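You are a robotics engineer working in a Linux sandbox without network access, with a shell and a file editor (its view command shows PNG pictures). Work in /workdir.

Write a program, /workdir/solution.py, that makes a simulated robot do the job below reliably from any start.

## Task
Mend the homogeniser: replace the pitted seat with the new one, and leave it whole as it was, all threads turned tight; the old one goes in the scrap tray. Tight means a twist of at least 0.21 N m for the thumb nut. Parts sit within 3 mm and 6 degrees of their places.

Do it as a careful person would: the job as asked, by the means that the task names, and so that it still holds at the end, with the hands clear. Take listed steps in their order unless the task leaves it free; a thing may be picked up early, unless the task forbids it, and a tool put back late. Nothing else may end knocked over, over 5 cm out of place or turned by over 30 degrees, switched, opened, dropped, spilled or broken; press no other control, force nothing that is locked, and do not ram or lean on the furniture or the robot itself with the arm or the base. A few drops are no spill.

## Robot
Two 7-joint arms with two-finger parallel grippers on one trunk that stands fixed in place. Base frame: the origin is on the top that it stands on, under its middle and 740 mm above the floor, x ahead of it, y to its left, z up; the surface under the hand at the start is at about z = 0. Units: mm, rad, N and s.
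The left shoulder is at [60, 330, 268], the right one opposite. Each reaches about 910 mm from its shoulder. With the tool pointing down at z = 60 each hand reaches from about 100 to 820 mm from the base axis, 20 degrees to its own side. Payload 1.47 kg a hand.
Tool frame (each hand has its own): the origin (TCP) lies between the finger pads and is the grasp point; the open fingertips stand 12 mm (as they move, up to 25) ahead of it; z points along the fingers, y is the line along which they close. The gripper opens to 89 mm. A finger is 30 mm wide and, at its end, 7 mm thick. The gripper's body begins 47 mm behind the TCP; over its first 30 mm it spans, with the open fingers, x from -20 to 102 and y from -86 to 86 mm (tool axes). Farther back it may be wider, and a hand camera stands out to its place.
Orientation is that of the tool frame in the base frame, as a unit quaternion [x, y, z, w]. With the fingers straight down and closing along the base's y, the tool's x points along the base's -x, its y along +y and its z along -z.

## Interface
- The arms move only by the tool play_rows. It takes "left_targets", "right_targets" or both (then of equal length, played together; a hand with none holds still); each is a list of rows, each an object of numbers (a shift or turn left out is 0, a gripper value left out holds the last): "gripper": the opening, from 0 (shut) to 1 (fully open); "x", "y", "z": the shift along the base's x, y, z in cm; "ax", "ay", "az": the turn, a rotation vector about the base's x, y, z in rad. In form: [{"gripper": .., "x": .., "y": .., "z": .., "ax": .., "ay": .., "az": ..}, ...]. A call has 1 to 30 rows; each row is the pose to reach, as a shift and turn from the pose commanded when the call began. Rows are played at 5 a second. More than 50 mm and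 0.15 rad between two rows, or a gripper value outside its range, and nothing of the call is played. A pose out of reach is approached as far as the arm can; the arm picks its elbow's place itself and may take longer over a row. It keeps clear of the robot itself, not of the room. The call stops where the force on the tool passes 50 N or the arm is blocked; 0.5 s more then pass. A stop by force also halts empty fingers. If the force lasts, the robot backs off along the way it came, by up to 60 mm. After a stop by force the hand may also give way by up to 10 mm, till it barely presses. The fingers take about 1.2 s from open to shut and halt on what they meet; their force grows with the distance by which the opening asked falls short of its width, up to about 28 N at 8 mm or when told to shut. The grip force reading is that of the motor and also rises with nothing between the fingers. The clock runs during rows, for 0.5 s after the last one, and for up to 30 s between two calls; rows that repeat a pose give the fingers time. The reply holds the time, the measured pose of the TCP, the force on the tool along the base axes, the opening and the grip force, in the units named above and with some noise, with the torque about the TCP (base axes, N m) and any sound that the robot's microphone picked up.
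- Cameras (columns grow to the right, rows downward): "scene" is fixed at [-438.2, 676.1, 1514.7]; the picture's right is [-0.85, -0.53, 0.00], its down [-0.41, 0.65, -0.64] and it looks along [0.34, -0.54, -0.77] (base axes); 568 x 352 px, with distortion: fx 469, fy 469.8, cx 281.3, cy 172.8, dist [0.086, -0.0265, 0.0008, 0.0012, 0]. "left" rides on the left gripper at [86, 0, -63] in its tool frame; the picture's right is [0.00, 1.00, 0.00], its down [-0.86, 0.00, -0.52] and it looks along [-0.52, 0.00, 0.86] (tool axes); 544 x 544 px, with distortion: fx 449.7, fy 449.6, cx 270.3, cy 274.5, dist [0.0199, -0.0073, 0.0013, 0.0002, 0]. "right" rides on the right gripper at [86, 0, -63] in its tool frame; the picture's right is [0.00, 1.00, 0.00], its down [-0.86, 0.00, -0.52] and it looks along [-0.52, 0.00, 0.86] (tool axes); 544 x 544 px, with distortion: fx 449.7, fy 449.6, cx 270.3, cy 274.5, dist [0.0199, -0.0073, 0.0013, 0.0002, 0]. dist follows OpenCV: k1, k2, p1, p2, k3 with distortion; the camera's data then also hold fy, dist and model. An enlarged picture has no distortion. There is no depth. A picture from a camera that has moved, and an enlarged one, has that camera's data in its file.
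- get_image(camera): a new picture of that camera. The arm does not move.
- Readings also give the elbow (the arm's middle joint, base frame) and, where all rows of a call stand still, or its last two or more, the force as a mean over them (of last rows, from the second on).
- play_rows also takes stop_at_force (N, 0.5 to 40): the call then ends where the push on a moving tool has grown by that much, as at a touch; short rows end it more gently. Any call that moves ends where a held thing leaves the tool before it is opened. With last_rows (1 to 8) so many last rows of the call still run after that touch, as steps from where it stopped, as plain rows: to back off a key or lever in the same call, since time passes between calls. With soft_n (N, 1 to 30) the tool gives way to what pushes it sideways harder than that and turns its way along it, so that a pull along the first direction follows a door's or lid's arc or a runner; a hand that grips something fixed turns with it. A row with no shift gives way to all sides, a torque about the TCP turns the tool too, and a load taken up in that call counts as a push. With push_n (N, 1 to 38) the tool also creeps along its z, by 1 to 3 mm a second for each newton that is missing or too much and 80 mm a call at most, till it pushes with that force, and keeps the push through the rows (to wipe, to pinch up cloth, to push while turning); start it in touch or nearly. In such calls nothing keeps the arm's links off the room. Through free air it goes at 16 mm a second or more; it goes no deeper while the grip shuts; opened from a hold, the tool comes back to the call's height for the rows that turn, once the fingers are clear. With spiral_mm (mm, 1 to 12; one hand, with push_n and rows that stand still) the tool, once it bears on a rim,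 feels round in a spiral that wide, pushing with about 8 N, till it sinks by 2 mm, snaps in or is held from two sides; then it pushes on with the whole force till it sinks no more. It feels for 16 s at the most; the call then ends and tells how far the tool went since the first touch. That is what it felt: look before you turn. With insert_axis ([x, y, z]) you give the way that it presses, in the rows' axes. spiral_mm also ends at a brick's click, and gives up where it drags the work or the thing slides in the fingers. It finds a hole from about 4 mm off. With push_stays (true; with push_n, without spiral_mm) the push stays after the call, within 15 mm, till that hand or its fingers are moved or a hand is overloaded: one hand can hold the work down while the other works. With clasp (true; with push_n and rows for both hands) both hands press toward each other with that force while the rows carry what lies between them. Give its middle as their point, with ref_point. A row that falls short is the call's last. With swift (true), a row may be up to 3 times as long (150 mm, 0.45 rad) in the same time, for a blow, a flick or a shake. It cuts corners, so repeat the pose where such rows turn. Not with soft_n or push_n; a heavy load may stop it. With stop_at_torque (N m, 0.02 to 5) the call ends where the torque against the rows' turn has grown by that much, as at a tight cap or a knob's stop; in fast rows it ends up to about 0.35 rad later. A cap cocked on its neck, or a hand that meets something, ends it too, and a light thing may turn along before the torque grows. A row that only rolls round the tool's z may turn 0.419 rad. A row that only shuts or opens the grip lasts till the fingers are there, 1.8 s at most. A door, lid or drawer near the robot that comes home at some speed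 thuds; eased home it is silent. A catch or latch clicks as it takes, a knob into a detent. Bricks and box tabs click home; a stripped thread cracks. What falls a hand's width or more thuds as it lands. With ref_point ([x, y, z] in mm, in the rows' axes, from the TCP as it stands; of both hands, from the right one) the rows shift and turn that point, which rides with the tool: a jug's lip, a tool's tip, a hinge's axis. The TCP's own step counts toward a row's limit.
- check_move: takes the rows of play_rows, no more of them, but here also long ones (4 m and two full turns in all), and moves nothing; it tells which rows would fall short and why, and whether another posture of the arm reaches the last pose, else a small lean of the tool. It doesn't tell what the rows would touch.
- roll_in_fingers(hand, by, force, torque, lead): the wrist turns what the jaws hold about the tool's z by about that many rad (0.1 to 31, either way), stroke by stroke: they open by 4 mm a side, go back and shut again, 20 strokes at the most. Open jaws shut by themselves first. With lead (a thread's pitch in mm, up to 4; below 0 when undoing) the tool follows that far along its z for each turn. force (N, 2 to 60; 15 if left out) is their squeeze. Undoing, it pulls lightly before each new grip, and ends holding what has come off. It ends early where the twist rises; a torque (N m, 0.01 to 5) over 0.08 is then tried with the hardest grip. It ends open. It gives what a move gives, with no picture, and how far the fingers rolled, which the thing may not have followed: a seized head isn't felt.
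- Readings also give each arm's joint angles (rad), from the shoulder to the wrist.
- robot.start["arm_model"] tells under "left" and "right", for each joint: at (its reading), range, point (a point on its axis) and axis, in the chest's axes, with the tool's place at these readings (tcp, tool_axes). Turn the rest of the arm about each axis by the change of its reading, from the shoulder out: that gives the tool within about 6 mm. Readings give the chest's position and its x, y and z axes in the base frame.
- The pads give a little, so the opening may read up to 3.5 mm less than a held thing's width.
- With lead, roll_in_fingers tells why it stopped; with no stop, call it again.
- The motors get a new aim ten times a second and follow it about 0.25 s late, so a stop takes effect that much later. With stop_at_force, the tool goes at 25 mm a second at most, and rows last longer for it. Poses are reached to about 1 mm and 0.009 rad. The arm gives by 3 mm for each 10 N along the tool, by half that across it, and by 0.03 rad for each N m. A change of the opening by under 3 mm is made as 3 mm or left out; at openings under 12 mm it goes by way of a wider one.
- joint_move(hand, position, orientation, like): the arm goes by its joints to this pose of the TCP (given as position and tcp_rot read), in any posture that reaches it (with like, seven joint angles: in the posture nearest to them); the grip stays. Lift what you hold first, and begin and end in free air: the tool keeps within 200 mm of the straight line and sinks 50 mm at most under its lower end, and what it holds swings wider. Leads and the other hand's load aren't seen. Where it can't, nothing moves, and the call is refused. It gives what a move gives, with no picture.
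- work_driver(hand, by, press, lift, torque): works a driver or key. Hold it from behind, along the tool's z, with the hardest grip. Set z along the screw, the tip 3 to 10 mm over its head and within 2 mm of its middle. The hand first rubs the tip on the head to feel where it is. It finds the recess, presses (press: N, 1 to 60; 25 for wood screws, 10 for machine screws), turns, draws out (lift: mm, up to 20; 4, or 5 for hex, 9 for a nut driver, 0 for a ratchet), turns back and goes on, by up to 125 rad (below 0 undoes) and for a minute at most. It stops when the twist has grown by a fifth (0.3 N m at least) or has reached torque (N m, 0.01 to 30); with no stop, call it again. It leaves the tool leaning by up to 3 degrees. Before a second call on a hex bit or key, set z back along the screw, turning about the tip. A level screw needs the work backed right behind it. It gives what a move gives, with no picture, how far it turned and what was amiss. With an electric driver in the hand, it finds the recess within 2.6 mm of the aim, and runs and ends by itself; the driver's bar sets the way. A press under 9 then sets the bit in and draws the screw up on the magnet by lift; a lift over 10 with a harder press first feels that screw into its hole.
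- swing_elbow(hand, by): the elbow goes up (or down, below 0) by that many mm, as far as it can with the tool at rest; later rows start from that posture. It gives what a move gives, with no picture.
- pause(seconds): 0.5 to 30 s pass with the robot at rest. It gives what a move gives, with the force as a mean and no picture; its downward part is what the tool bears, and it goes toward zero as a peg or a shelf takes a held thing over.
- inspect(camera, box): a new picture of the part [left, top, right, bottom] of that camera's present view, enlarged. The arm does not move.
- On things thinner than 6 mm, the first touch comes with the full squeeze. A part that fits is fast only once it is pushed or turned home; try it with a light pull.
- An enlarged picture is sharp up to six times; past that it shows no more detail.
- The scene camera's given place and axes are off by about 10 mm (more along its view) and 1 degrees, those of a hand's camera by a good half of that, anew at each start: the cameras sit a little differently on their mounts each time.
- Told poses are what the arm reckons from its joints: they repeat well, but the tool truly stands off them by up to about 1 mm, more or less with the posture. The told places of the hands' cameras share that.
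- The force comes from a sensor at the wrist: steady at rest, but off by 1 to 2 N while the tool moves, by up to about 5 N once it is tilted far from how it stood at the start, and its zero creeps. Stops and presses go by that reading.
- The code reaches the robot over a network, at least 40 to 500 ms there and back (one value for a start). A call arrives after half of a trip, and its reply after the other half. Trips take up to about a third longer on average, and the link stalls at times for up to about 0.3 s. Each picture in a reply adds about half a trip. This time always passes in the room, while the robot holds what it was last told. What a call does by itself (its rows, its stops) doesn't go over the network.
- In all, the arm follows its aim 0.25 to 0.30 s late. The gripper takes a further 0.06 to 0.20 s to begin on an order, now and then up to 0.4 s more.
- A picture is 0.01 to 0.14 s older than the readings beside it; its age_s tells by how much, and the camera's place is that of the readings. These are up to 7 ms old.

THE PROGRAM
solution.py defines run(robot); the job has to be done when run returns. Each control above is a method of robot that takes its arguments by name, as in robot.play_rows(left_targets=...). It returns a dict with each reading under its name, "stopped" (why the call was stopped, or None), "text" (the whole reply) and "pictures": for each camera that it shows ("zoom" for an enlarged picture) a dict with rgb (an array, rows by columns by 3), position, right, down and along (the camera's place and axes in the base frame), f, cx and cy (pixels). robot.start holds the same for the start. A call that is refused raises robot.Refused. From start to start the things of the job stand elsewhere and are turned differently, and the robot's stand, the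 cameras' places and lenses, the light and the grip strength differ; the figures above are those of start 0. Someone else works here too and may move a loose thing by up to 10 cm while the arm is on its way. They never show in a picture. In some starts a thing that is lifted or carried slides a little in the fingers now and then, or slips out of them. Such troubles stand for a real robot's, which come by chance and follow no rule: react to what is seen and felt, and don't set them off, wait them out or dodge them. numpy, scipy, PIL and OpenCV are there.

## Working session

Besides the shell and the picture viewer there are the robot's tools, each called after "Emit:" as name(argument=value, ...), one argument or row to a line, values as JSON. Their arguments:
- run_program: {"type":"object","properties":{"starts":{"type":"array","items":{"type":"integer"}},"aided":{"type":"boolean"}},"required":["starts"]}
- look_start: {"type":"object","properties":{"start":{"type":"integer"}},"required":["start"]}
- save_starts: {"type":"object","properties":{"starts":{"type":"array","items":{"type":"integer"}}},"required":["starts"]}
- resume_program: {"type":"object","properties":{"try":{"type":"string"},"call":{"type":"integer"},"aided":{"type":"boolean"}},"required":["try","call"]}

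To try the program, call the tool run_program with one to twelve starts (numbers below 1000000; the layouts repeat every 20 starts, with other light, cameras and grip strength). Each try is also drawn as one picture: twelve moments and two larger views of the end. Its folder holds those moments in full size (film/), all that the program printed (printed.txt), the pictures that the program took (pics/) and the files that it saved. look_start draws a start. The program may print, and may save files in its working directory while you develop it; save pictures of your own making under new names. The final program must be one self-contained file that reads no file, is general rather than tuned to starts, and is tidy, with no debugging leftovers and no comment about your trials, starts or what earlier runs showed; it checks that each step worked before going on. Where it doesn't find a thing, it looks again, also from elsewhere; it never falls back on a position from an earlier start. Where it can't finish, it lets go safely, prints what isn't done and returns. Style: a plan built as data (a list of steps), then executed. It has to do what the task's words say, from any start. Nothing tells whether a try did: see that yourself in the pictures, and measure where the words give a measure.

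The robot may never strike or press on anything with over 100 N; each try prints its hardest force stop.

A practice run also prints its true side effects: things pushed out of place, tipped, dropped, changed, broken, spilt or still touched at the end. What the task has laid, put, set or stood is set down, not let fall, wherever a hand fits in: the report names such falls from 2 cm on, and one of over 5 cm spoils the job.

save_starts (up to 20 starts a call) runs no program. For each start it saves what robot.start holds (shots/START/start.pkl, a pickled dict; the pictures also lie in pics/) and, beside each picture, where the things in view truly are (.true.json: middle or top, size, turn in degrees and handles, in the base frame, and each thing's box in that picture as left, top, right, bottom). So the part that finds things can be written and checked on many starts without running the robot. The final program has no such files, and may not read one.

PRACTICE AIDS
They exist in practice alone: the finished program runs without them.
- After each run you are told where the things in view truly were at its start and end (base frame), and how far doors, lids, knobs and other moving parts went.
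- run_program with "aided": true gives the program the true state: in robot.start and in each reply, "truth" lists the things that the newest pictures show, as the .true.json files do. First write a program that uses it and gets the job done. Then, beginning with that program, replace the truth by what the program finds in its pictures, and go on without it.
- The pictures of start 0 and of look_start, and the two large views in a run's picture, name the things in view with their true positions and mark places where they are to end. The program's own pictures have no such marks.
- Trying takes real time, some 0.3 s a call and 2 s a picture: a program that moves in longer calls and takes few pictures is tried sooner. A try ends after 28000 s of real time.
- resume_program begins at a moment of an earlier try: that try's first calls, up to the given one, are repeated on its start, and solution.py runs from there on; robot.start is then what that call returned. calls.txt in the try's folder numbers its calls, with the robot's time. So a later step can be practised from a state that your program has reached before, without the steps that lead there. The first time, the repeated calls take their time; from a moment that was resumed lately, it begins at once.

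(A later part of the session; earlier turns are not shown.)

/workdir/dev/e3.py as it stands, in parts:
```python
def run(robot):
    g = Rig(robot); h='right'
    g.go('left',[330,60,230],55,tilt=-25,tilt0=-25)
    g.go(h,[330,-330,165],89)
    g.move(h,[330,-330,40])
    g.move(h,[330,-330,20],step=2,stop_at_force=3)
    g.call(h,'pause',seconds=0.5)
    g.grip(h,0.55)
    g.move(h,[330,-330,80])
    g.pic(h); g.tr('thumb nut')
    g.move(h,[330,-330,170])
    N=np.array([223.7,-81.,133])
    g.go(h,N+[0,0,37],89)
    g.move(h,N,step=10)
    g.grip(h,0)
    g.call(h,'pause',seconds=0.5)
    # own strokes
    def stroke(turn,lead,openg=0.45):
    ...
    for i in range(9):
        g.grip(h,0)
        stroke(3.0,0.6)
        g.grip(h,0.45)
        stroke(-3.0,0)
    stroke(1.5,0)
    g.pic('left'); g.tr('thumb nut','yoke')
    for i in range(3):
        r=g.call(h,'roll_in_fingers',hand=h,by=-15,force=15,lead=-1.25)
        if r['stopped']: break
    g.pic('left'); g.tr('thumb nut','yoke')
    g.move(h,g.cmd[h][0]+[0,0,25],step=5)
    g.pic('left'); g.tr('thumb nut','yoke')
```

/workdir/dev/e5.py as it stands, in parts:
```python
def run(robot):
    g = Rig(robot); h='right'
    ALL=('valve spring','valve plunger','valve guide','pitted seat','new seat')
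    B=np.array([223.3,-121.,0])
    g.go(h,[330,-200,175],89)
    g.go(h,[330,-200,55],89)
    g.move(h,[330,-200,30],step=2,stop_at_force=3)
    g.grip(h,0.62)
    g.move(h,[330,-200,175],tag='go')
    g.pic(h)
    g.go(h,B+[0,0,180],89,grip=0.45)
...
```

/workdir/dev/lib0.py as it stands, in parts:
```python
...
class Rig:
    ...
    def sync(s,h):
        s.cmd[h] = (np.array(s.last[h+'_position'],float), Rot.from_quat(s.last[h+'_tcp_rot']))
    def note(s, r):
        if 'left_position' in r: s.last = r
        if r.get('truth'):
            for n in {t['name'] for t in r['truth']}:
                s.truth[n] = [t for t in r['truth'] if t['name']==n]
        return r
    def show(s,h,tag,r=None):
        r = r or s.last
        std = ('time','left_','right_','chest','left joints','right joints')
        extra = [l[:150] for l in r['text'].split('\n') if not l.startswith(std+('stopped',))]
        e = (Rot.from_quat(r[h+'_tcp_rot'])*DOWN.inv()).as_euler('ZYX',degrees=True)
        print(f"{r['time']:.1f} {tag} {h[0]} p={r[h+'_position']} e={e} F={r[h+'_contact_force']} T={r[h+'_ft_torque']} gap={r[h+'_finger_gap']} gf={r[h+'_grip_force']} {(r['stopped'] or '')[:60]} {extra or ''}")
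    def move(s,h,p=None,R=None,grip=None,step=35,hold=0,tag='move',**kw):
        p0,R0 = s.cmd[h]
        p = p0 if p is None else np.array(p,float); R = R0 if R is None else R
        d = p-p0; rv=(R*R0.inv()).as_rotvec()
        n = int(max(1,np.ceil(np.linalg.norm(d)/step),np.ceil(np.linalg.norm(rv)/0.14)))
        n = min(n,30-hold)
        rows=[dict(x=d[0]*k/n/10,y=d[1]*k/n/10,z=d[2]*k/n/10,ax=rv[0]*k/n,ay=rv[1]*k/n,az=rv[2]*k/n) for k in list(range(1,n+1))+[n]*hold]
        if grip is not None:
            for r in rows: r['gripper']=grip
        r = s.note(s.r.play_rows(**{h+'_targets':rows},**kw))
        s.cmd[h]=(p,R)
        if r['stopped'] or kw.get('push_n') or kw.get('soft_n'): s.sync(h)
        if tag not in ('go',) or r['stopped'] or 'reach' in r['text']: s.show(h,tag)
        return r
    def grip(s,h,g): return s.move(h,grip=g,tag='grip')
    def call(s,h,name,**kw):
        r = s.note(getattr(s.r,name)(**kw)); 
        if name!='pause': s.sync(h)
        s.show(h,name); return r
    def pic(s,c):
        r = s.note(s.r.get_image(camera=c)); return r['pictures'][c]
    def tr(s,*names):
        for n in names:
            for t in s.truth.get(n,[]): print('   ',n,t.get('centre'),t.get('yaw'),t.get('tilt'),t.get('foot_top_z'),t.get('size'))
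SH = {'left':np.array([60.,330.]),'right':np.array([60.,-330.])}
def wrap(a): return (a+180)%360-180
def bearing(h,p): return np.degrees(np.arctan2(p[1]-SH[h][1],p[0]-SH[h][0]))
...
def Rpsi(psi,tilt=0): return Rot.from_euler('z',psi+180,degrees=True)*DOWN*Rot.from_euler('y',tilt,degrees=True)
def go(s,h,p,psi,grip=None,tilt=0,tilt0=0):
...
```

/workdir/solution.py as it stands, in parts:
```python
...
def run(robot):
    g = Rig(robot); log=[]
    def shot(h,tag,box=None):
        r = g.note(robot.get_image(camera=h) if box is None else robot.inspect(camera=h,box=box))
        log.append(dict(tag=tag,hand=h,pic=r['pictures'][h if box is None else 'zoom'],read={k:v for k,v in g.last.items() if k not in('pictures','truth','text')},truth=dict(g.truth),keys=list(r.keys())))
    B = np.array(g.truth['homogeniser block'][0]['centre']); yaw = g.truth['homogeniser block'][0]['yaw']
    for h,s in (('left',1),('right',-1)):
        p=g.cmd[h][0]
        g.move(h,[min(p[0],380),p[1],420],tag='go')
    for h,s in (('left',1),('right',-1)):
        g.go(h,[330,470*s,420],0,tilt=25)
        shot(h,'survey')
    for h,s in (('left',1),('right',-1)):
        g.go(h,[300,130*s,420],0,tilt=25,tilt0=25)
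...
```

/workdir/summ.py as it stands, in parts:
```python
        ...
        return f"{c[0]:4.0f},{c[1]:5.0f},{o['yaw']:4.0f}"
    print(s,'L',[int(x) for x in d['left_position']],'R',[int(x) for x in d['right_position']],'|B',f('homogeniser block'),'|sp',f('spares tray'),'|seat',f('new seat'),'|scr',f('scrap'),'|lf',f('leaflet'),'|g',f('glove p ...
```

View /workdir/pics/a.png

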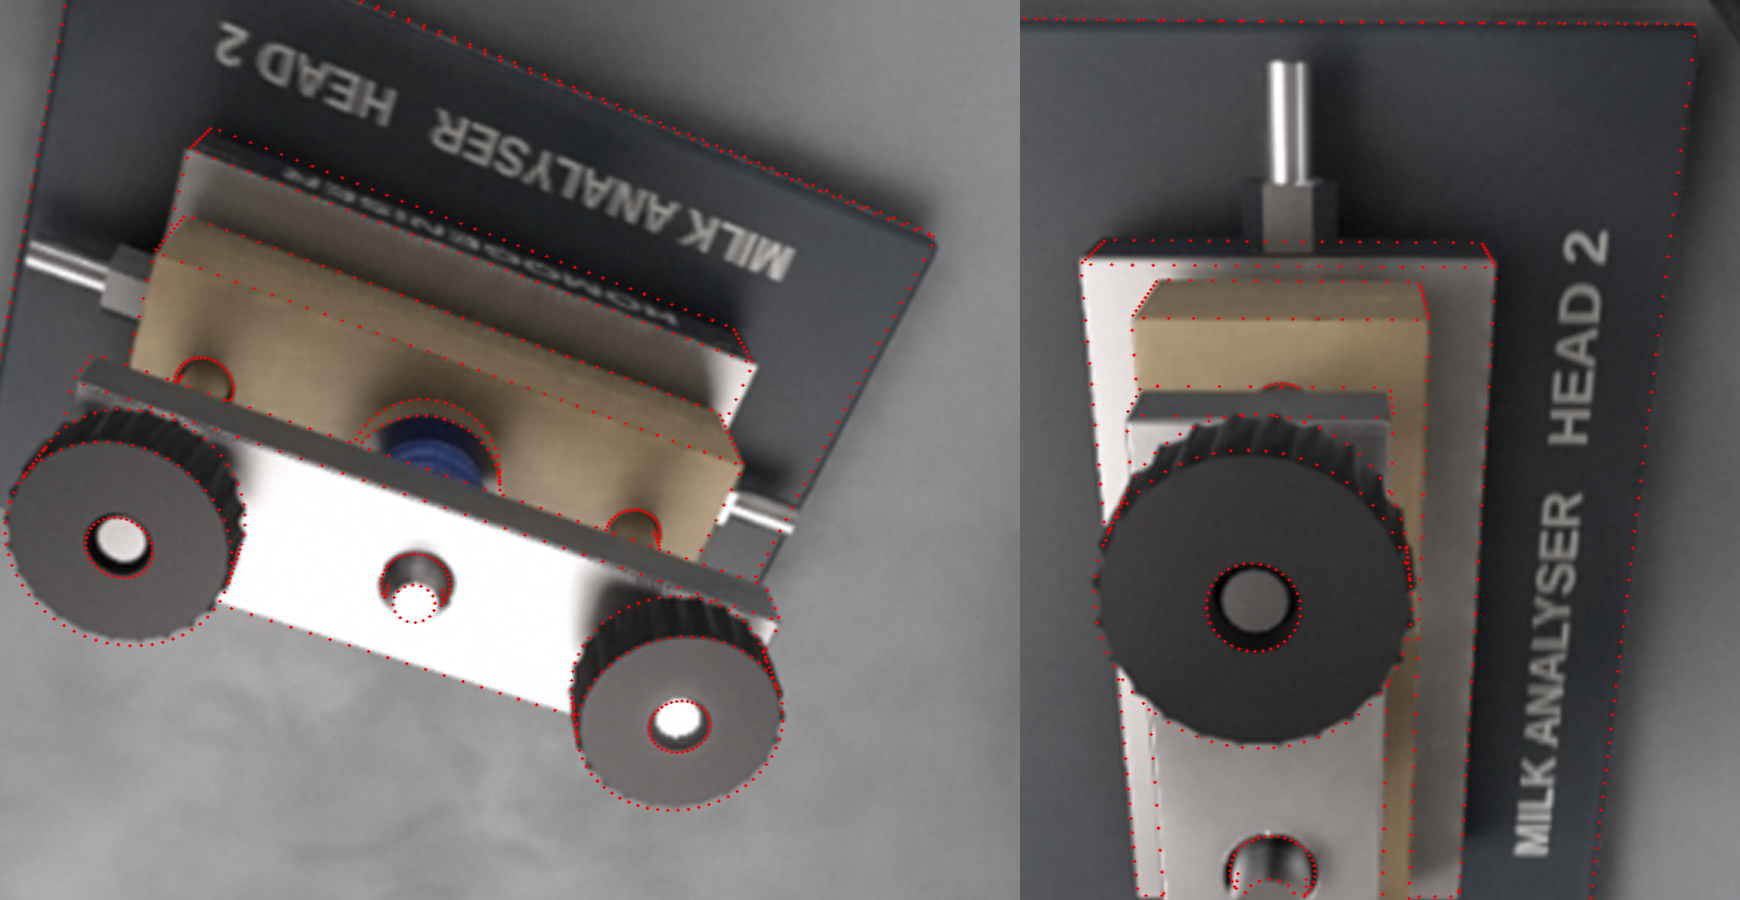

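```bash
cd /workdir && cat > dev/e7.py <<'EOF'
import builtins
LOG=open('log.txt','w')
def print(*a): builtins.print(*a,file=LOG,flush=True)
def run(robot):
    g = Rig(robot); h='right'; shots=[]
    def pic(tag,c=None):
        c=c or h
        p=g.pic(c); shots.append(dict(tag=tag,hand=c,pic=p,read={k:v for k,v in g.last.items() if k not in('pictures','truth','text')},truth=dict(g.truth)))
    def T(n,near=None):
        L=g.truth[n]
        t=L[0] if near is None else min(L,key=lambda t:np.linalg.norm(np.array(t['centre'][:2])-near[:2]))
        return np.array(t['centre'],float),t['yaw']
    def pos(hh): return np.array(g.last[hh+'_position'])
    def settle(hh,p,R=None,n=2):
        for i in range(n):
            g.sync(hh); g.move(hh,p,R,tag='go')
            e=(Rot.from_quat(g.last[hh+'_tcp_rot'])*(g.cmd[hh][1]).inv()).as_rotvec()
            print('   settle',pos(hh)-p,np.degrees(e))
    def best(hh,p,yaw): return min((yaw,yaw+180),key=lambda a:abs(wrap(a-bearing(hh,p))))
    try:
        for hh,s in (('left',1),('right',-1)):
            p=g.cmd[hh][0]; g.move(hh,[min(p[0],380),p[1],420],tag='go')
        for hh,s in (('left',1),('right',-1)):
            g.go(hh,[330,470*s,420],0,tilt=25); pic('survey',hh)
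        for hh,s in (('left',1),('right',-1)):
            g.go(hh,[300,130*s,420],0,tilt=25,tilt0=25); pic('survey',hh)
            g.go(hh,[330,560*s,380],0,tilt0=25)
        B,yaw=T('homogeniser block'); B[2]=0; S,_=T('scrap' if 'scrap' in g.truth else 'scrap tray'); P,_=T('spares tray'); Lf,_=T('leaflet')
        spots=[]
        C=[np.array([x,y,0.]) for x in range(180,400,10) for y in range(-700,100,10)]
        for k in range(4):
            ok=[c for c in C if np.linalg.norm((c-B)[:2])>170 and np.linalg.norm((c-S)[:2])>150 and np.linalg.norm((c-P)[:2])>150 and (c[0]<Lf[0]-220 or abs(c[1]-Lf[1])>330) and np.linalg.norm(c[:2]-SH[h])>190 and all(np.linalg.norm(c-o)>100 for o in spots)]
            spots.append(min(ok,key=lambda c:np.linalg.norm(c-B)+0.5*abs(np.linalg.norm(c[:2]-SH[h])-330)))
        print('spots',spots)
        u=np.array([np.cos(np.radians(yaw)),np.sin(np.radians(yaw)),0]); psi=best(h,B,yaw)
        Z=lambda z:np.array([0,0,z])
        def stroke(a,dz,grip,**kw):
            n=int(np.ceil(abs(a)/0.4))
            rows=[dict(az=a*k/n,z=dz*k/n/10,gripper=grip) for k in range(1,n+1)]
            r=g.note(robot.play_rows(**{h+'_targets':rows},**kw)); g.sync(h); g.show(h,'stroke'); return r
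        def put(spot,z0,z1,opn):
            g.go(h,spot+Z(180),best(h,spot,yaw)); pic('above spot')
            g.move(h,spot+Z(z0),tag='go'); g.move(h,spot+Z(z1),step=2,stop_at_force=3); z=pos(h)[2]
            g.grip(h,opn); g.move(h,spot+Z(z+60),tag='go'); pic('parked'); g.move(h,spot+Z(180),tag='go'); pic('parked high'); return z
        zs=[]
        for k,sg in enumerate((1,-1)):
            N=B+sg*40*u
            g.go(h,N+Z(200),psi,grip=0.5); pic('above nut')
            g.go(h,N+Z(160),psi-80); settle(h,N+Z(160),Rpsi(psi-80))
            g.move(h,N+Z(133),step=10,stop_at_force=5)
            for i in range(10):
                g.grip(h,0); stroke(3.0,0.6,0); g.grip(h,0.45); stroke(-3.0,0,0.45)
            for i in range(4):
                r=g.call(h,'roll_in_fingers',hand=h,by=-12,lead=-1.25,force=25)
                if 'come off' in r['text']: break
            g.move(h,N+Z(180),step=5,tag='lift'); pic('nut held'); g.tr('thumb nut')
            zs.append(put(spots[k],40,15,0.5))
        g.go(h,B+Z(180),psi,grip=0.5); pic('above yoke')
        g.move(h,B+Z(118),step=10,stop_at_force=5); g.grip(h,0); pic('yoke gripped')
        g.move(h,B+Z(165),step=4,stop_at_force=12); pic('yoke held'); zs.append(put(spots[2],36,15,0.55))
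        g.go(h,B+Z(180),psi,grip=0.62); pic('above guide')
        g.move(h,B+Z(80),step=10,stop_at_force=5); g.move(h,B+Z(66),step=2,stop_at_force=3); g.grip(h,0); pic('guide gripped')
        g.move(h,B+Z(175),step=5,stop_at_force=15); pic('guide held'); g.tr('valve guide','valve plunger','valve spring')
        zs.append(put(spots[3],60,20,0.62)); g.tr('valve guide','valve plunger','valve spring')
        g.go(h,B+Z(180),psi,grip=0.45); pic('above old')
        g.move(h,B+Z(80),step=10,stop_at_force=5); g.move(h,B+Z(56),step=2,stop_at_force=3); g.grip(h,0); pic('old gripped')
        g.move(h,B+Z(70),step=1,stop_at_force=20); g.move(h,B+Z(170),tag='go'); pic('old held')
        S[2]=0; g.go(h,S+Z(170),0); pic('above scrap'); g.move(h,S+Z(50),tag='go'); g.move(h,S+Z(25),step=2,stop_at_force=3); g.grip(h,0.5)
        g.move(h,S+Z(170),tag='go'); pic('scrapped'); g.tr('pitted seat'); g.go(h,[330,-600,380],0)
        h='left'; Nw,_=T('new seat'); Nw[2]=0
        g.go(h,Nw+Z(200),best(h,Nw,yaw),grip=0.5); pic('above new'); g.move(h,Nw+Z(90),tag='go'); pic('above new low'); Nw,_=T('new seat'); Nw[2]=0
        g.move(h,Nw+Z(36),step=10,stop_at_force=3); g.grip(h,0); pic('new gripped'); g.move(h,Nw+Z(180),tag='go'); pic('new held')
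        g.go(h,B+Z(180),best(h,B,yaw)); pic('new above block'); g.move(h,B+Z(80),step=10,stop_at_force=3); pic('new above pocket')
        def align(name,target,near=None,off=0):
            for i in range(2):
                c,yw=T(name,near); d=target-c; d[2]=0; d[0]+=off
                print('   align',name,d,yw,g.truth[name][0].get('tilt'))
                g.sync(h); g.move(h,pos(h)+d,tag='go'); pic('aligned '+name)
            print('   aligned',T(name,near)[0]-target)
        B,yaw=T('homogeniser block'); B[2]=0
        align('new seat',B)
        g.move(h,pos(h)*[1,1,0]+Z(48),step=1,stop_at_force=4); g.call(h,'pause',seconds=0.5); pic('new in'); g.tr('new seat')
        g.grip(h,0.45); g.move(h,pos(h)+Z(120),tag='go'); pic('new seated'); g.tr('new seat','homogeniser block'); g.go(h,B+Z(300),best(h,B,yaw)); g.go(h,[330,600,380],0)
        h='right'
        def fetch(name,spot,z,opn):
            g.go(h,spot+Z(250),best(h,spot,yaw),grip=opn); g.move(h,spot+Z(z+70),tag='go'); pic('above parked '+name); c,yw=T(name,spot); c[2]=0
            g.go(h,c+Z(z+70),best(h,spot,yaw if 'nut' in name else yw)); g.move(h,c+Z(z+0.5),step=10,stop_at_force=4); g.grip(h,0); g.move(h,c+Z(180),tag='go'); pic('fetched '+name)
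        fetch('valve guide',spots[3],zs[3],0.62); g.go(h,B+Z(180),psi); g.move(h,B+Z(166),tag='go'); pic('guide above'); B,yaw=T('homogeniser block'); B[2]=0
        align('valve guide',B); g.tr('valve guide','valve plunger','homogeniser block')
        g.move(h,pos(h)*[1,1,0]+Z(140),step=1.5,stop_at_force=5); g.move(h,pos(h)*[1,1,0]+Z(85),step=4,stop_at_force=6); g.move(h,pos(h)*[1,1,0]+Z(60),step=1.5,stop_at_force=6)
        pic('guide in'); g.grip(h,0.62); g.move(h,pos(h)*[1,1,0]+Z(180),step=20,tag='go'); pic('guide seated'); g.tr('valve guide','valve plunger','valve spring','homogeniser block')
        fetch('yoke',spots[2],zs[2],0.55); g.go(h,B+Z(180),psi); g.move(h,B+Z(152),tag='go'); pic('yoke above'); B,yaw=T('homogeniser block'); B[2]=0
        align('yoke',B); g.move(h,pos(h)*[1,1,0]+Z(112),step=1.5,stop_at_force=5); pic('yoke in'); g.grip(h,0.55); g.move(h,pos(h)*[1,1,0]+Z(180),step=20,tag='go'); pic('yoke seated'); g.tr('yoke','valve plunger','valve spring','homogeniser block')
        for k,sg in enumerate((1,-1)):
            fetch('thumb nut',spots[k],zs[k],0.5); B,yaw=T('homogeniser block'); B[2]=0; u=np.array([np.cos(np.radians(yaw)),np.sin(np.radians(yaw)),0]); N=B+sg*40*u
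            g.go(h,N+Z(180),psi+80); g.move(h,N+Z(154),tag='go'); pic('nut above'); align('thumb nut',N,N)
            g.move(h,pos(h)*[1,1,0]+Z(130),step=1,stop_at_force=3); pic('nut on'); g.tr('thumb nut')
            if k==0:
                for i in range(16):
                    r=stroke(-3.0,-0.6,0,stop_at_torque=0.15); 
                    if r['stopped']: break
                    g.grip(h,0.45); stroke(3.0,0,0.45); 
                    if i<3 or i%4==0: pic('nut turned'); g.tr('thumb nut')
                    g.grip(h,0)
                pic('nut snug'); g.tr('thumb nut')
                for i in range(6): 
                    r=stroke(-0.03,0,0)
                    if abs(r[h+'_ft_torque'][2])>0.33: break
                g.grip(h,0.5)
            else:
                for i in range(8):
                    r=g.call(h,'roll_in_fingers',hand=h,by=31,lead=1.25,force=25,torque=0.32); print(r['text'][:600].split('time')[0]); pic('nut turned'); g.tr('thumb nut')
                    if r['stopped'] or 'twist' in r['text']: break
            g.move(h,pos(h)*[1,1,0]+Z(200),tag='go'); pic('nut tight'); g.tr('thumb nut','homogeniser block')
        g.go(h,B+Z(300),psi)
    finally:
        pickle.dump(shots,open('log.pkl','wb'))
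EOF
cat dev/lib0.py dev/e7.py > solution.py; python3 -c "
import json;print([ (t['name']) for t in json.load(open('shots/6/pics/000_scene.true.json'))['things']])"
```

```text
['homogeniser block', 'new seat', 'valve guide', 'valve plunger', 'yoke', 'thumb nut', 'thumb nut', 'scrap', 'leaflet', 'scrap tray']
```

Emit:
run_program(
  starts=[16,2,1,6],
  aided=true,
)

```text
start 16: the program crashed; ended at 27 s after 14 calls; force stops 0; side effects: none; picture: runs/010_start16/film.png
truly, at the start (base frame, mm): homogeniser block middle [234.0, -141.0, 61.0], turned -119.0 degrees; new seat middle [344.0, 163.0, 13.0], turned -89.0 degrees; valve guide middle [234.0, -141.0, 44.0], turned -119.0 degrees; valve plunger middle [234.0, -141.0, 77.0], turned -119.0 degrees; valve spring middle [234.0, -141.0, 82.0], turned -119.0 degrees; yoke middle [235.0, -141.0, 100.0], turned -119.0 degrees; thumb nut middle [254.0, -106.0, 114.0], turned -119.0 degrees; thumb nut middle [215.0, -176.0, 114.0], turned -119.0 degrees; scrap top [391.0, -604.0, 4.0], turned -67.0 degrees; scrap tray middle [391.0, -604.0, 9.0], turned -67.0 degrees; leaflet middle [529.0, -238.0, 133.0], turned -81.0 degrees; spares tray middle [352.0, 163.0, 9.0], turned -89.0 degrees
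truly, at the end (base frame, mm): homogeniser block middle [234.0, -141.0, 61.0], turned -119.0 degrees; new seat middle [344.0, 163.0, 13.0], turned -89.0 degrees; valve guide middle [234.0, -141.0, 44.0], turned -119.0 degrees; valve plunger middle [234.0, -141.0, 77.0], turned -119.0 degrees; valve spring middle [234.0, -141.0, 82.0], turned -119.0 degrees; yoke middle [235.0, -141.0, 100.0], turned -119.0 degrees; thumb nut middle [254.0, -106.0, 114.0], turned -119.0 degrees; thumb nut middle [215.0, -176.0, 114.0], turned -119.0 degrees; scrap top [391.0, -604.0, 4.0], turned -67.0 degrees; scrap tray middle [391.0, -604.0, 9.0], turned -67.0 degrees
Traceback (most recent call last):
  File "solution.py", line 95, in run
    B,yaw=T('homogeniser block'); B[2]=0; S,_=T('scrap' if 'scrap' in g.truth else 'scrap tray'); P,_=T('spares tray'); Lf,_=T('leaflet')
                                              ~^^^^^^^^^^^^^^^^^^^^^^^^^^^^^^^^^^^^^^^^^^^^^^^^^
  File "solution.py", line 79, in T
    return np.array(t['centre'],float),t['yaw']
                    ~^^^^^^^^^^
KeyError: 'centre'

start 2: the program crashed; ended at 29 s after 14 calls; force stops 0; side effects: none; picture: runs/010_start2/film.png
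truly, at the start (base frame, mm): homogeniser block middle [289.0, -150.0, 61.0], turned -115.0 degrees; valve guide middle [289.0, -150.0, 44.0], turned -115.0 degrees; valve plunger middle [289.0, -150.0, 77.0], turned -115.0 degrees; valve spring middle [289.0, -150.0, 82.0], turned -115.0 degrees; yoke middle [289.0, -150.0, 100.0], turned -115.0 degrees; thumb nut middle [306.0, -114.0, 114.0], turned -115.0 degrees; thumb nut middle [272.0, -186.0, 114.0], turned -115.0 degrees; scrap top [328.0, -466.0, 4.0], turned -99.0 degrees; scrap tray middle [328.0, -466.0, 9.0], turned -99.0 degrees; leaflet middle [505.0, -133.0, 133.0], turned -89.0 degrees; wipes pack middle [585.0, -570.0, 38.0], turned -90.0 degrees
truly, at the end (base frame, mm): homogeniser block middle [289.0, -150.0, 61.0], turned -115.0 degrees; new seat middle [311.0, 273.0, 13.0], turned -88.0 degrees; valve guide middle [289.0, -150.0, 44.0], turned -115.0 degrees; valve plunger middle [289.0, -150.0, 77.0], turned -115.0 degrees; valve spring middle [289.0, -150.0, 82.0], turned -115.0 degrees; yoke middle [289.0, -150.0, 100.0], turned -115.0 degrees; thumb nut middle [306.0, -114.0, 114.0], turned -115.0 degrees; thumb nut middle [272.0, -186.0, 114.0], turned -115.0 degrees; scrap top [328.0, -466.0, 4.0], turned -99.0 degrees; scrap tray middle [328.0, -466.0, 9.0], turned -99.0 degrees; wipes pack middle [585.0, -570.0, 38.0], turned -90.0 degrees
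Traceback (most recent call last):
  File "solution.py", line 95, in run
    B,yaw=T('homogeniser block'); B[2]=0; S,_=T('scrap' if 'scrap' in g.truth else 'scrap tray'); P,_=T('spares tray'); Lf,_=T('leaflet')
                                              ~^^^^^^^^^^^^^^^^^^^^^^^^^^^^^^^^^^^^^^^^^^^^^^^^^
  File "solution.py", line 79, in T
    return np.array(t['centre'],float),t['yaw']
                    ~^^^^^^^^^^
KeyError: 'centre'

start 1: the program crashed; ended at 28 s after 14 calls; force stops 0; side effects: none; picture: runs/010_start1/film.png
truly, at the start (base frame, mm): homogeniser block middle [298.0, -115.0, 61.0], turned -74.0 degrees; new seat middle [348.0, 299.0, 13.0], turned -88.0 degrees; valve guide middle [298.0, -115.0, 44.0], turned -74.0 degrees; valve plunger middle [298.0, -115.0, 77.0], turned -74.0 degrees; yoke middle [298.0, -115.0, 100.0], turned -73.0 degrees; thumb nut middle [287.0, -77.0, 114.0], turned -74.0 degrees; thumb nut middle [309.0, -153.0, 114.0], turned -74.0 degrees; scrap top [330.0, -428.0, 4.0], turned -103.0 degrees; leaflet middle [521.0, -71.0, 133.0], turned -83.0 degrees; scrap tray middle [330.0, -428.0, 9.0], turned -103.0 degrees; wipes pack middle [635.0, -520.0, 38.0], turned -90.0 degrees
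truly, at the end (base frame, mm): homogeniser block middle [298.0, -115.0, 61.0], turned -74.0 degrees; new seat middle [348.0, 299.0, 13.0], turned -88.0 degrees; valve guide middle [298.0, -115.0, 44.0], turned -74.0 degrees; valve plunger middle [298.0, -115.0, 77.0], turned -74.0 degrees; valve spring middle [298.0, -115.0, 82.0], turned -74.0 degrees; yoke middle [298.0, -115.0, 100.0], turned -73.0 degrees; thumb nut middle [287.0, -77.0, 114.0], turned -74.0 degrees; thumb nut middle [309.0, -153.0, 114.0], turned -74.0 degrees; scrap top [330.0, -428.0, 4.0], turned -103.0 degrees; scrap tray middle [330.0, -428.0, 9.0], turned -103.0 degrees
Traceback (most recent call last):
  File "solution.py", line 95, in run
    B,yaw=T('homogeniser block'); B[2]=0; S,_=T('scrap' if 'scrap' in g.truth else 'scrap tray'); P,_=T('spares tray'); Lf,_=T('leaflet')
                                              ~^^^^^^^^^^^^^^^^^^^^^^^^^^^^^^^^^^^^^^^^^^^^^^^^^
  File "solution.py", line 79, in T
    return np.array(t['centre'],float),t['yaw']
                    ~^^^^^^^^^^
KeyError: 'centre'

start 6: the program crashed; ended at 27 s after 14 calls; force stops 0; side effects: none; picture: runs/010_start6/film.png
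truly, at the start (base frame, mm): homogeniser block middle [223.0, -121.0, 61.0], turned -91.0 degrees; new seat middle [331.0, 217.0, 13.0], turned -93.0 degrees; valve guide middle [223.0, -121.0, 44.0], turned -91.0 degrees; valve plunger middle [223.0, -121.0, 77.0], turned -91.0 degrees; yoke middle [223.0, -121.0, 100.0], turned -91.0 degrees; thumb nut middle [224.0, -81.0, 114.0], turned -91.0 degrees; thumb nut middle [222.0, -161.0, 114.0], turned -91.0 degrees; scrap top [272.0, -617.0, 4.0], turned -109.0 degrees; leaflet middle [496.0, -107.0, 133.0], turned -94.0 degrees; scrap tray middle [272.0, -617.0, 9.0], turned -109.0 degrees
truly, at the end (base frame, mm): homogeniser block middle [223.0, -121.0, 61.0], turned -91.0 degrees; new seat middle [331.0, 217.0, 13.0], turned -93.0 degrees; valve guide middle [223.0, -121.0, 44.0], turned -91.0 degrees; valve plunger middle [223.0, -121.0, 77.0], turned -91.0 degrees; valve spring middle [223.0, -121.0, 82.0], turned -91.0 degrees; yoke middle [223.0, -121.0, 100.0], turned -91.0 degrees; thumb nut middle [224.0, -81.0, 114.0], turned -91.0 degrees; thumb nut middle [222.0, -161.0, 114.0], turned -91.0 degrees; scrap top [272.0, -617.0, 4.0], turned -109.0 degrees; scrap tray middle [272.0, -617.0, 9.0], turned -109.0 degrees; wipes pack middle [585.0, -620.0, 38.0], turned -90.0 degrees
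Traceback (most recent call last):
  File "solution.py", line 95, in run
    B,yaw=T('homogeniser block'); B[2]=0; S,_=T('scrap' if 'scrap' in g.truth else 'scrap tray'); P,_=T('spares tray'); Lf,_=T('leaflet')
                                              ~^^^^^^^^^^^^^^^^^^^^^^^^^^^^^^^^^^^^^^^^^^^^^^^^^
  File "solution.py", line 79, in T
    return np.array(t['centre'],float),t['yaw']
                    ~^^^^^^^^^^
KeyError: 'centre'
```

```bash
cd /workdir && sed -i "s|S,_=T('scrap' if 'scrap' in g.truth else 'scrap tray')|S,_=T('scrap tray')|" dev/e7.py && cat dev/lib0.py dev/e7.py > solution.py
```

```text
(no output)
```

Emit:
run_program(
  starts=[16,2,1,6],
  aided=true,
)

```text
start 16: the program ran to its end; ended at 710 s after 371 calls; force stops 0; side effects: none; picture: runs/011_start16/film.png
truly, at the start (base frame, mm): homogeniser block middle [234.0, -141.0, 61.0], turned -119.0 degrees; new seat middle [344.0, 163.0, 13.0], turned -89.0 degrees; valve guide middle [234.0, -141.0, 44.0], turned -119.0 degrees; valve plunger middle [234.0, -141.0, 77.0], turned -119.0 degrees; valve spring middle [234.0, -141.0, 82.0], turned -119.0 degrees; yoke middle [235.0, -141.0, 100.0], turned -119.0 degrees; thumb nut middle [254.0, -106.0, 114.0], turned -119.0 degrees; thumb nut middle [215.0, -176.0, 114.0], turned -119.0 degrees; scrap top [391.0, -604.0, 4.0], turned -67.0 degrees; scrap tray middle [391.0, -604.0, 9.0], turned -67.0 degrees; leaflet middle [529.0, -238.0, 133.0], turned -81.0 degrees; spares tray middle [352.0, 163.0, 9.0], turned -89.0 degrees
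truly, at the end (base frame, mm): homogeniser block middle [234.0, -141.0, 61.0], turned -119.0 degrees; new seat middle [234.0, -141.0, 33.0], turned -88.0 degrees; valve guide middle [234.0, -142.0, 44.0], turned -119.0 degrees; valve plunger middle [234.0, -142.0, 77.0], turned -120.0 degrees; valve spring middle [235.0, -143.0, 82.0], turned -151.0 degrees; yoke middle [234.0, -142.0, 100.0], turned -120.0 degrees; thumb nut middle [254.0, -106.0, 117.0], turned -170.0 degrees; thumb nut middle [215.0, -176.0, 113.0], turned -101.0 degrees; pitted seat middle [391.0, -604.0, 13.0], turned 180.0 degrees; scrap top [391.0, -604.0, 4.0], turned -67.0 degrees; leaflet middle [529.0, -238.0, 133.0], turned -81.0 degrees; spares tray middle [352.0, 163.0, 9.0], turned -89.0 degrees

start 2: the program ran to its end; ended at 830 s after 373 calls; force stops 1, the hardest at 50 N; side effects: none; picture: runs/011_start2/film.png
truly, at the start (base frame, mm): homogeniser block middle [289.0, -150.0, 61.0], turned -115.0 degrees; valve guide middle [289.0, -150.0, 44.0], turned -115.0 degrees; valve plunger middle [289.0, -150.0, 77.0], turned -115.0 degrees; valve spring middle [289.0, -150.0, 82.0], turned -115.0 degrees; yoke middle [289.0, -150.0, 100.0], turned -115.0 degrees; thumb nut middle [306.0, -114.0, 114.0], turned -115.0 degrees; thumb nut middle [272.0, -186.0, 114.0], turned -115.0 degrees; scrap top [328.0, -466.0, 4.0], turned -99.0 degrees; scrap tray middle [328.0, -466.0, 9.0], turned -99.0 degrees; leaflet middle [505.0, -133.0, 133.0], turned -89.0 degrees; wipes pack middle [585.0, -570.0, 38.0], turned -90.0 degrees
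truly, at the end (base frame, mm): homogeniser block middle [217.0, -13.0, 61.0], turned -121.0 degrees; new seat middle [331.0, -96.0, 9.0], turned 25.0 degrees; valve guide middle [198.0, -47.0, 47.0], turned -67.0 degrees; valve plunger middle [392.0, -169.0, 11.0], turned -95.0 degrees; valve spring middle [177.0, 78.0, 12.0], turned -88.0 degrees; yoke middle [162.0, 4.0, 24.0], turned -141.0 degrees; thumb nut middle [237.0, 22.0, 114.0], turned 16.0 degrees; thumb nut middle [140.0, 27.0, 9.0], turned -41.0 degrees; pitted seat middle [218.0, -13.0, 33.0], turned -117.0 degrees; scrap top [328.0, -446.0, 4.0], turned -99.0 degrees; leaflet middle [505.0, -133.0, 133.0], turned -89.0 degrees; spares tray middle [319.0, 274.0, 9.0], turned -88.0 degrees

start 1: the program ran to its end; ended at 758 s after 373 calls; force stops 1, the hardest at 50 N; side effects: none; picture: runs/011_start1/film.png
truly, at the start (base frame, mm): homogeniser block middle [298.0, -115.0, 61.0], turned -74.0 degrees; new seat middle [348.0, 299.0, 13.0], turned -88.0 degrees; valve guide middle [298.0, -115.0, 44.0], turned -74.0 degrees; valve plunger middle [298.0, -115.0, 77.0], turned -74.0 degrees; yoke middle [298.0, -115.0, 100.0], turned -73.0 degrees; thumb nut middle [287.0, -77.0, 114.0], turned -74.0 degrees; thumb nut middle [309.0, -153.0, 114.0], turned -74.0 degrees; scrap top [330.0, -428.0, 4.0], turned -103.0 degrees; leaflet middle [521.0, -71.0, 133.0], turned -83.0 degrees; scrap tray middle [330.0, -428.0, 9.0], turned -103.0 degrees; wipes pack middle [635.0, -520.0, 38.0], turned -90.0 degrees
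truly, at the end (base frame, mm): homogeniser block middle [298.0, -115.0, 61.0], turned -74.0 degrees; new seat middle [298.0, -115.0, 33.0], turned -88.0 degrees; valve guide middle [298.0, -115.0, 44.0], turned -74.0 degrees; valve plunger middle [298.0, -115.0, 77.0], turned -77.0 degrees; yoke middle [298.0, -116.0, 100.0], turned -75.0 degrees; thumb nut middle [287.0, -77.0, 119.0], turned 101.0 degrees; thumb nut middle [309.0, -153.0, 112.0], turned 122.0 degrees; pitted seat middle [330.0, -428.0, 13.0], turned 180.0 degrees; scrap top [330.0, -428.0, 4.0], turned -103.0 degrees; leaflet middle [521.0, -71.0, 133.0], turned -83.0 degrees; scrap tray middle [330.0, -428.0, 9.0], turned -103.0 degrees

start 6: the program ran to its end; ended at 749 s after 377 calls; force stops 0; side effects: none; picture: runs/011_start6/film.png
truly, at the start (base frame, mm): homogeniser block middle [223.0, -121.0, 61.0], turned -91.0 degrees; new seat middle [331.0, 217.0, 13.0], turned -93.0 degrees; valve guide middle [223.0, -121.0, 44.0], turned -91.0 degrees; valve plunger middle [223.0, -121.0, 77.0], turned -91.0 degrees; yoke middle [223.0, -121.0, 100.0], turned -91.0 degrees; thumb nut middle [224.0, -81.0, 114.0], turned -91.0 degrees; thumb nut middle [222.0, -161.0, 114.0], turned -91.0 degrees; scrap top [272.0, -617.0, 4.0], turned -109.0 degrees; leaflet middle [496.0, -107.0, 133.0], turned -94.0 degrees; scrap tray middle [272.0, -617.0, 9.0], turned -109.0 degrees
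truly, at the end (base frame, mm): homogeniser block middle [223.0, -121.0, 61.0], turned -91.0 degrees; new seat middle [223.0, -121.0, 33.0], turned -94.0 degrees; valve guide middle [224.0, -121.0, 44.0], turned -91.0 degrees; valve plunger middle [224.0, -122.0, 77.0], turned -91.0 degrees; yoke middle [224.0, -122.0, 100.0], turned -91.0 degrees; thumb nut middle [224.0, -81.0, 117.0], turned -45.0 degrees; thumb nut middle [222.0, -161.0, 113.0], turned 109.0 degrees; pitted seat middle [272.0, -617.0, 13.0], turned 180.0 degrees; scrap top [272.0, -618.0, 4.0], turned -109.0 degrees; leaflet middle [496.0, -107.0, 133.0], turned -94.0 degrees
```

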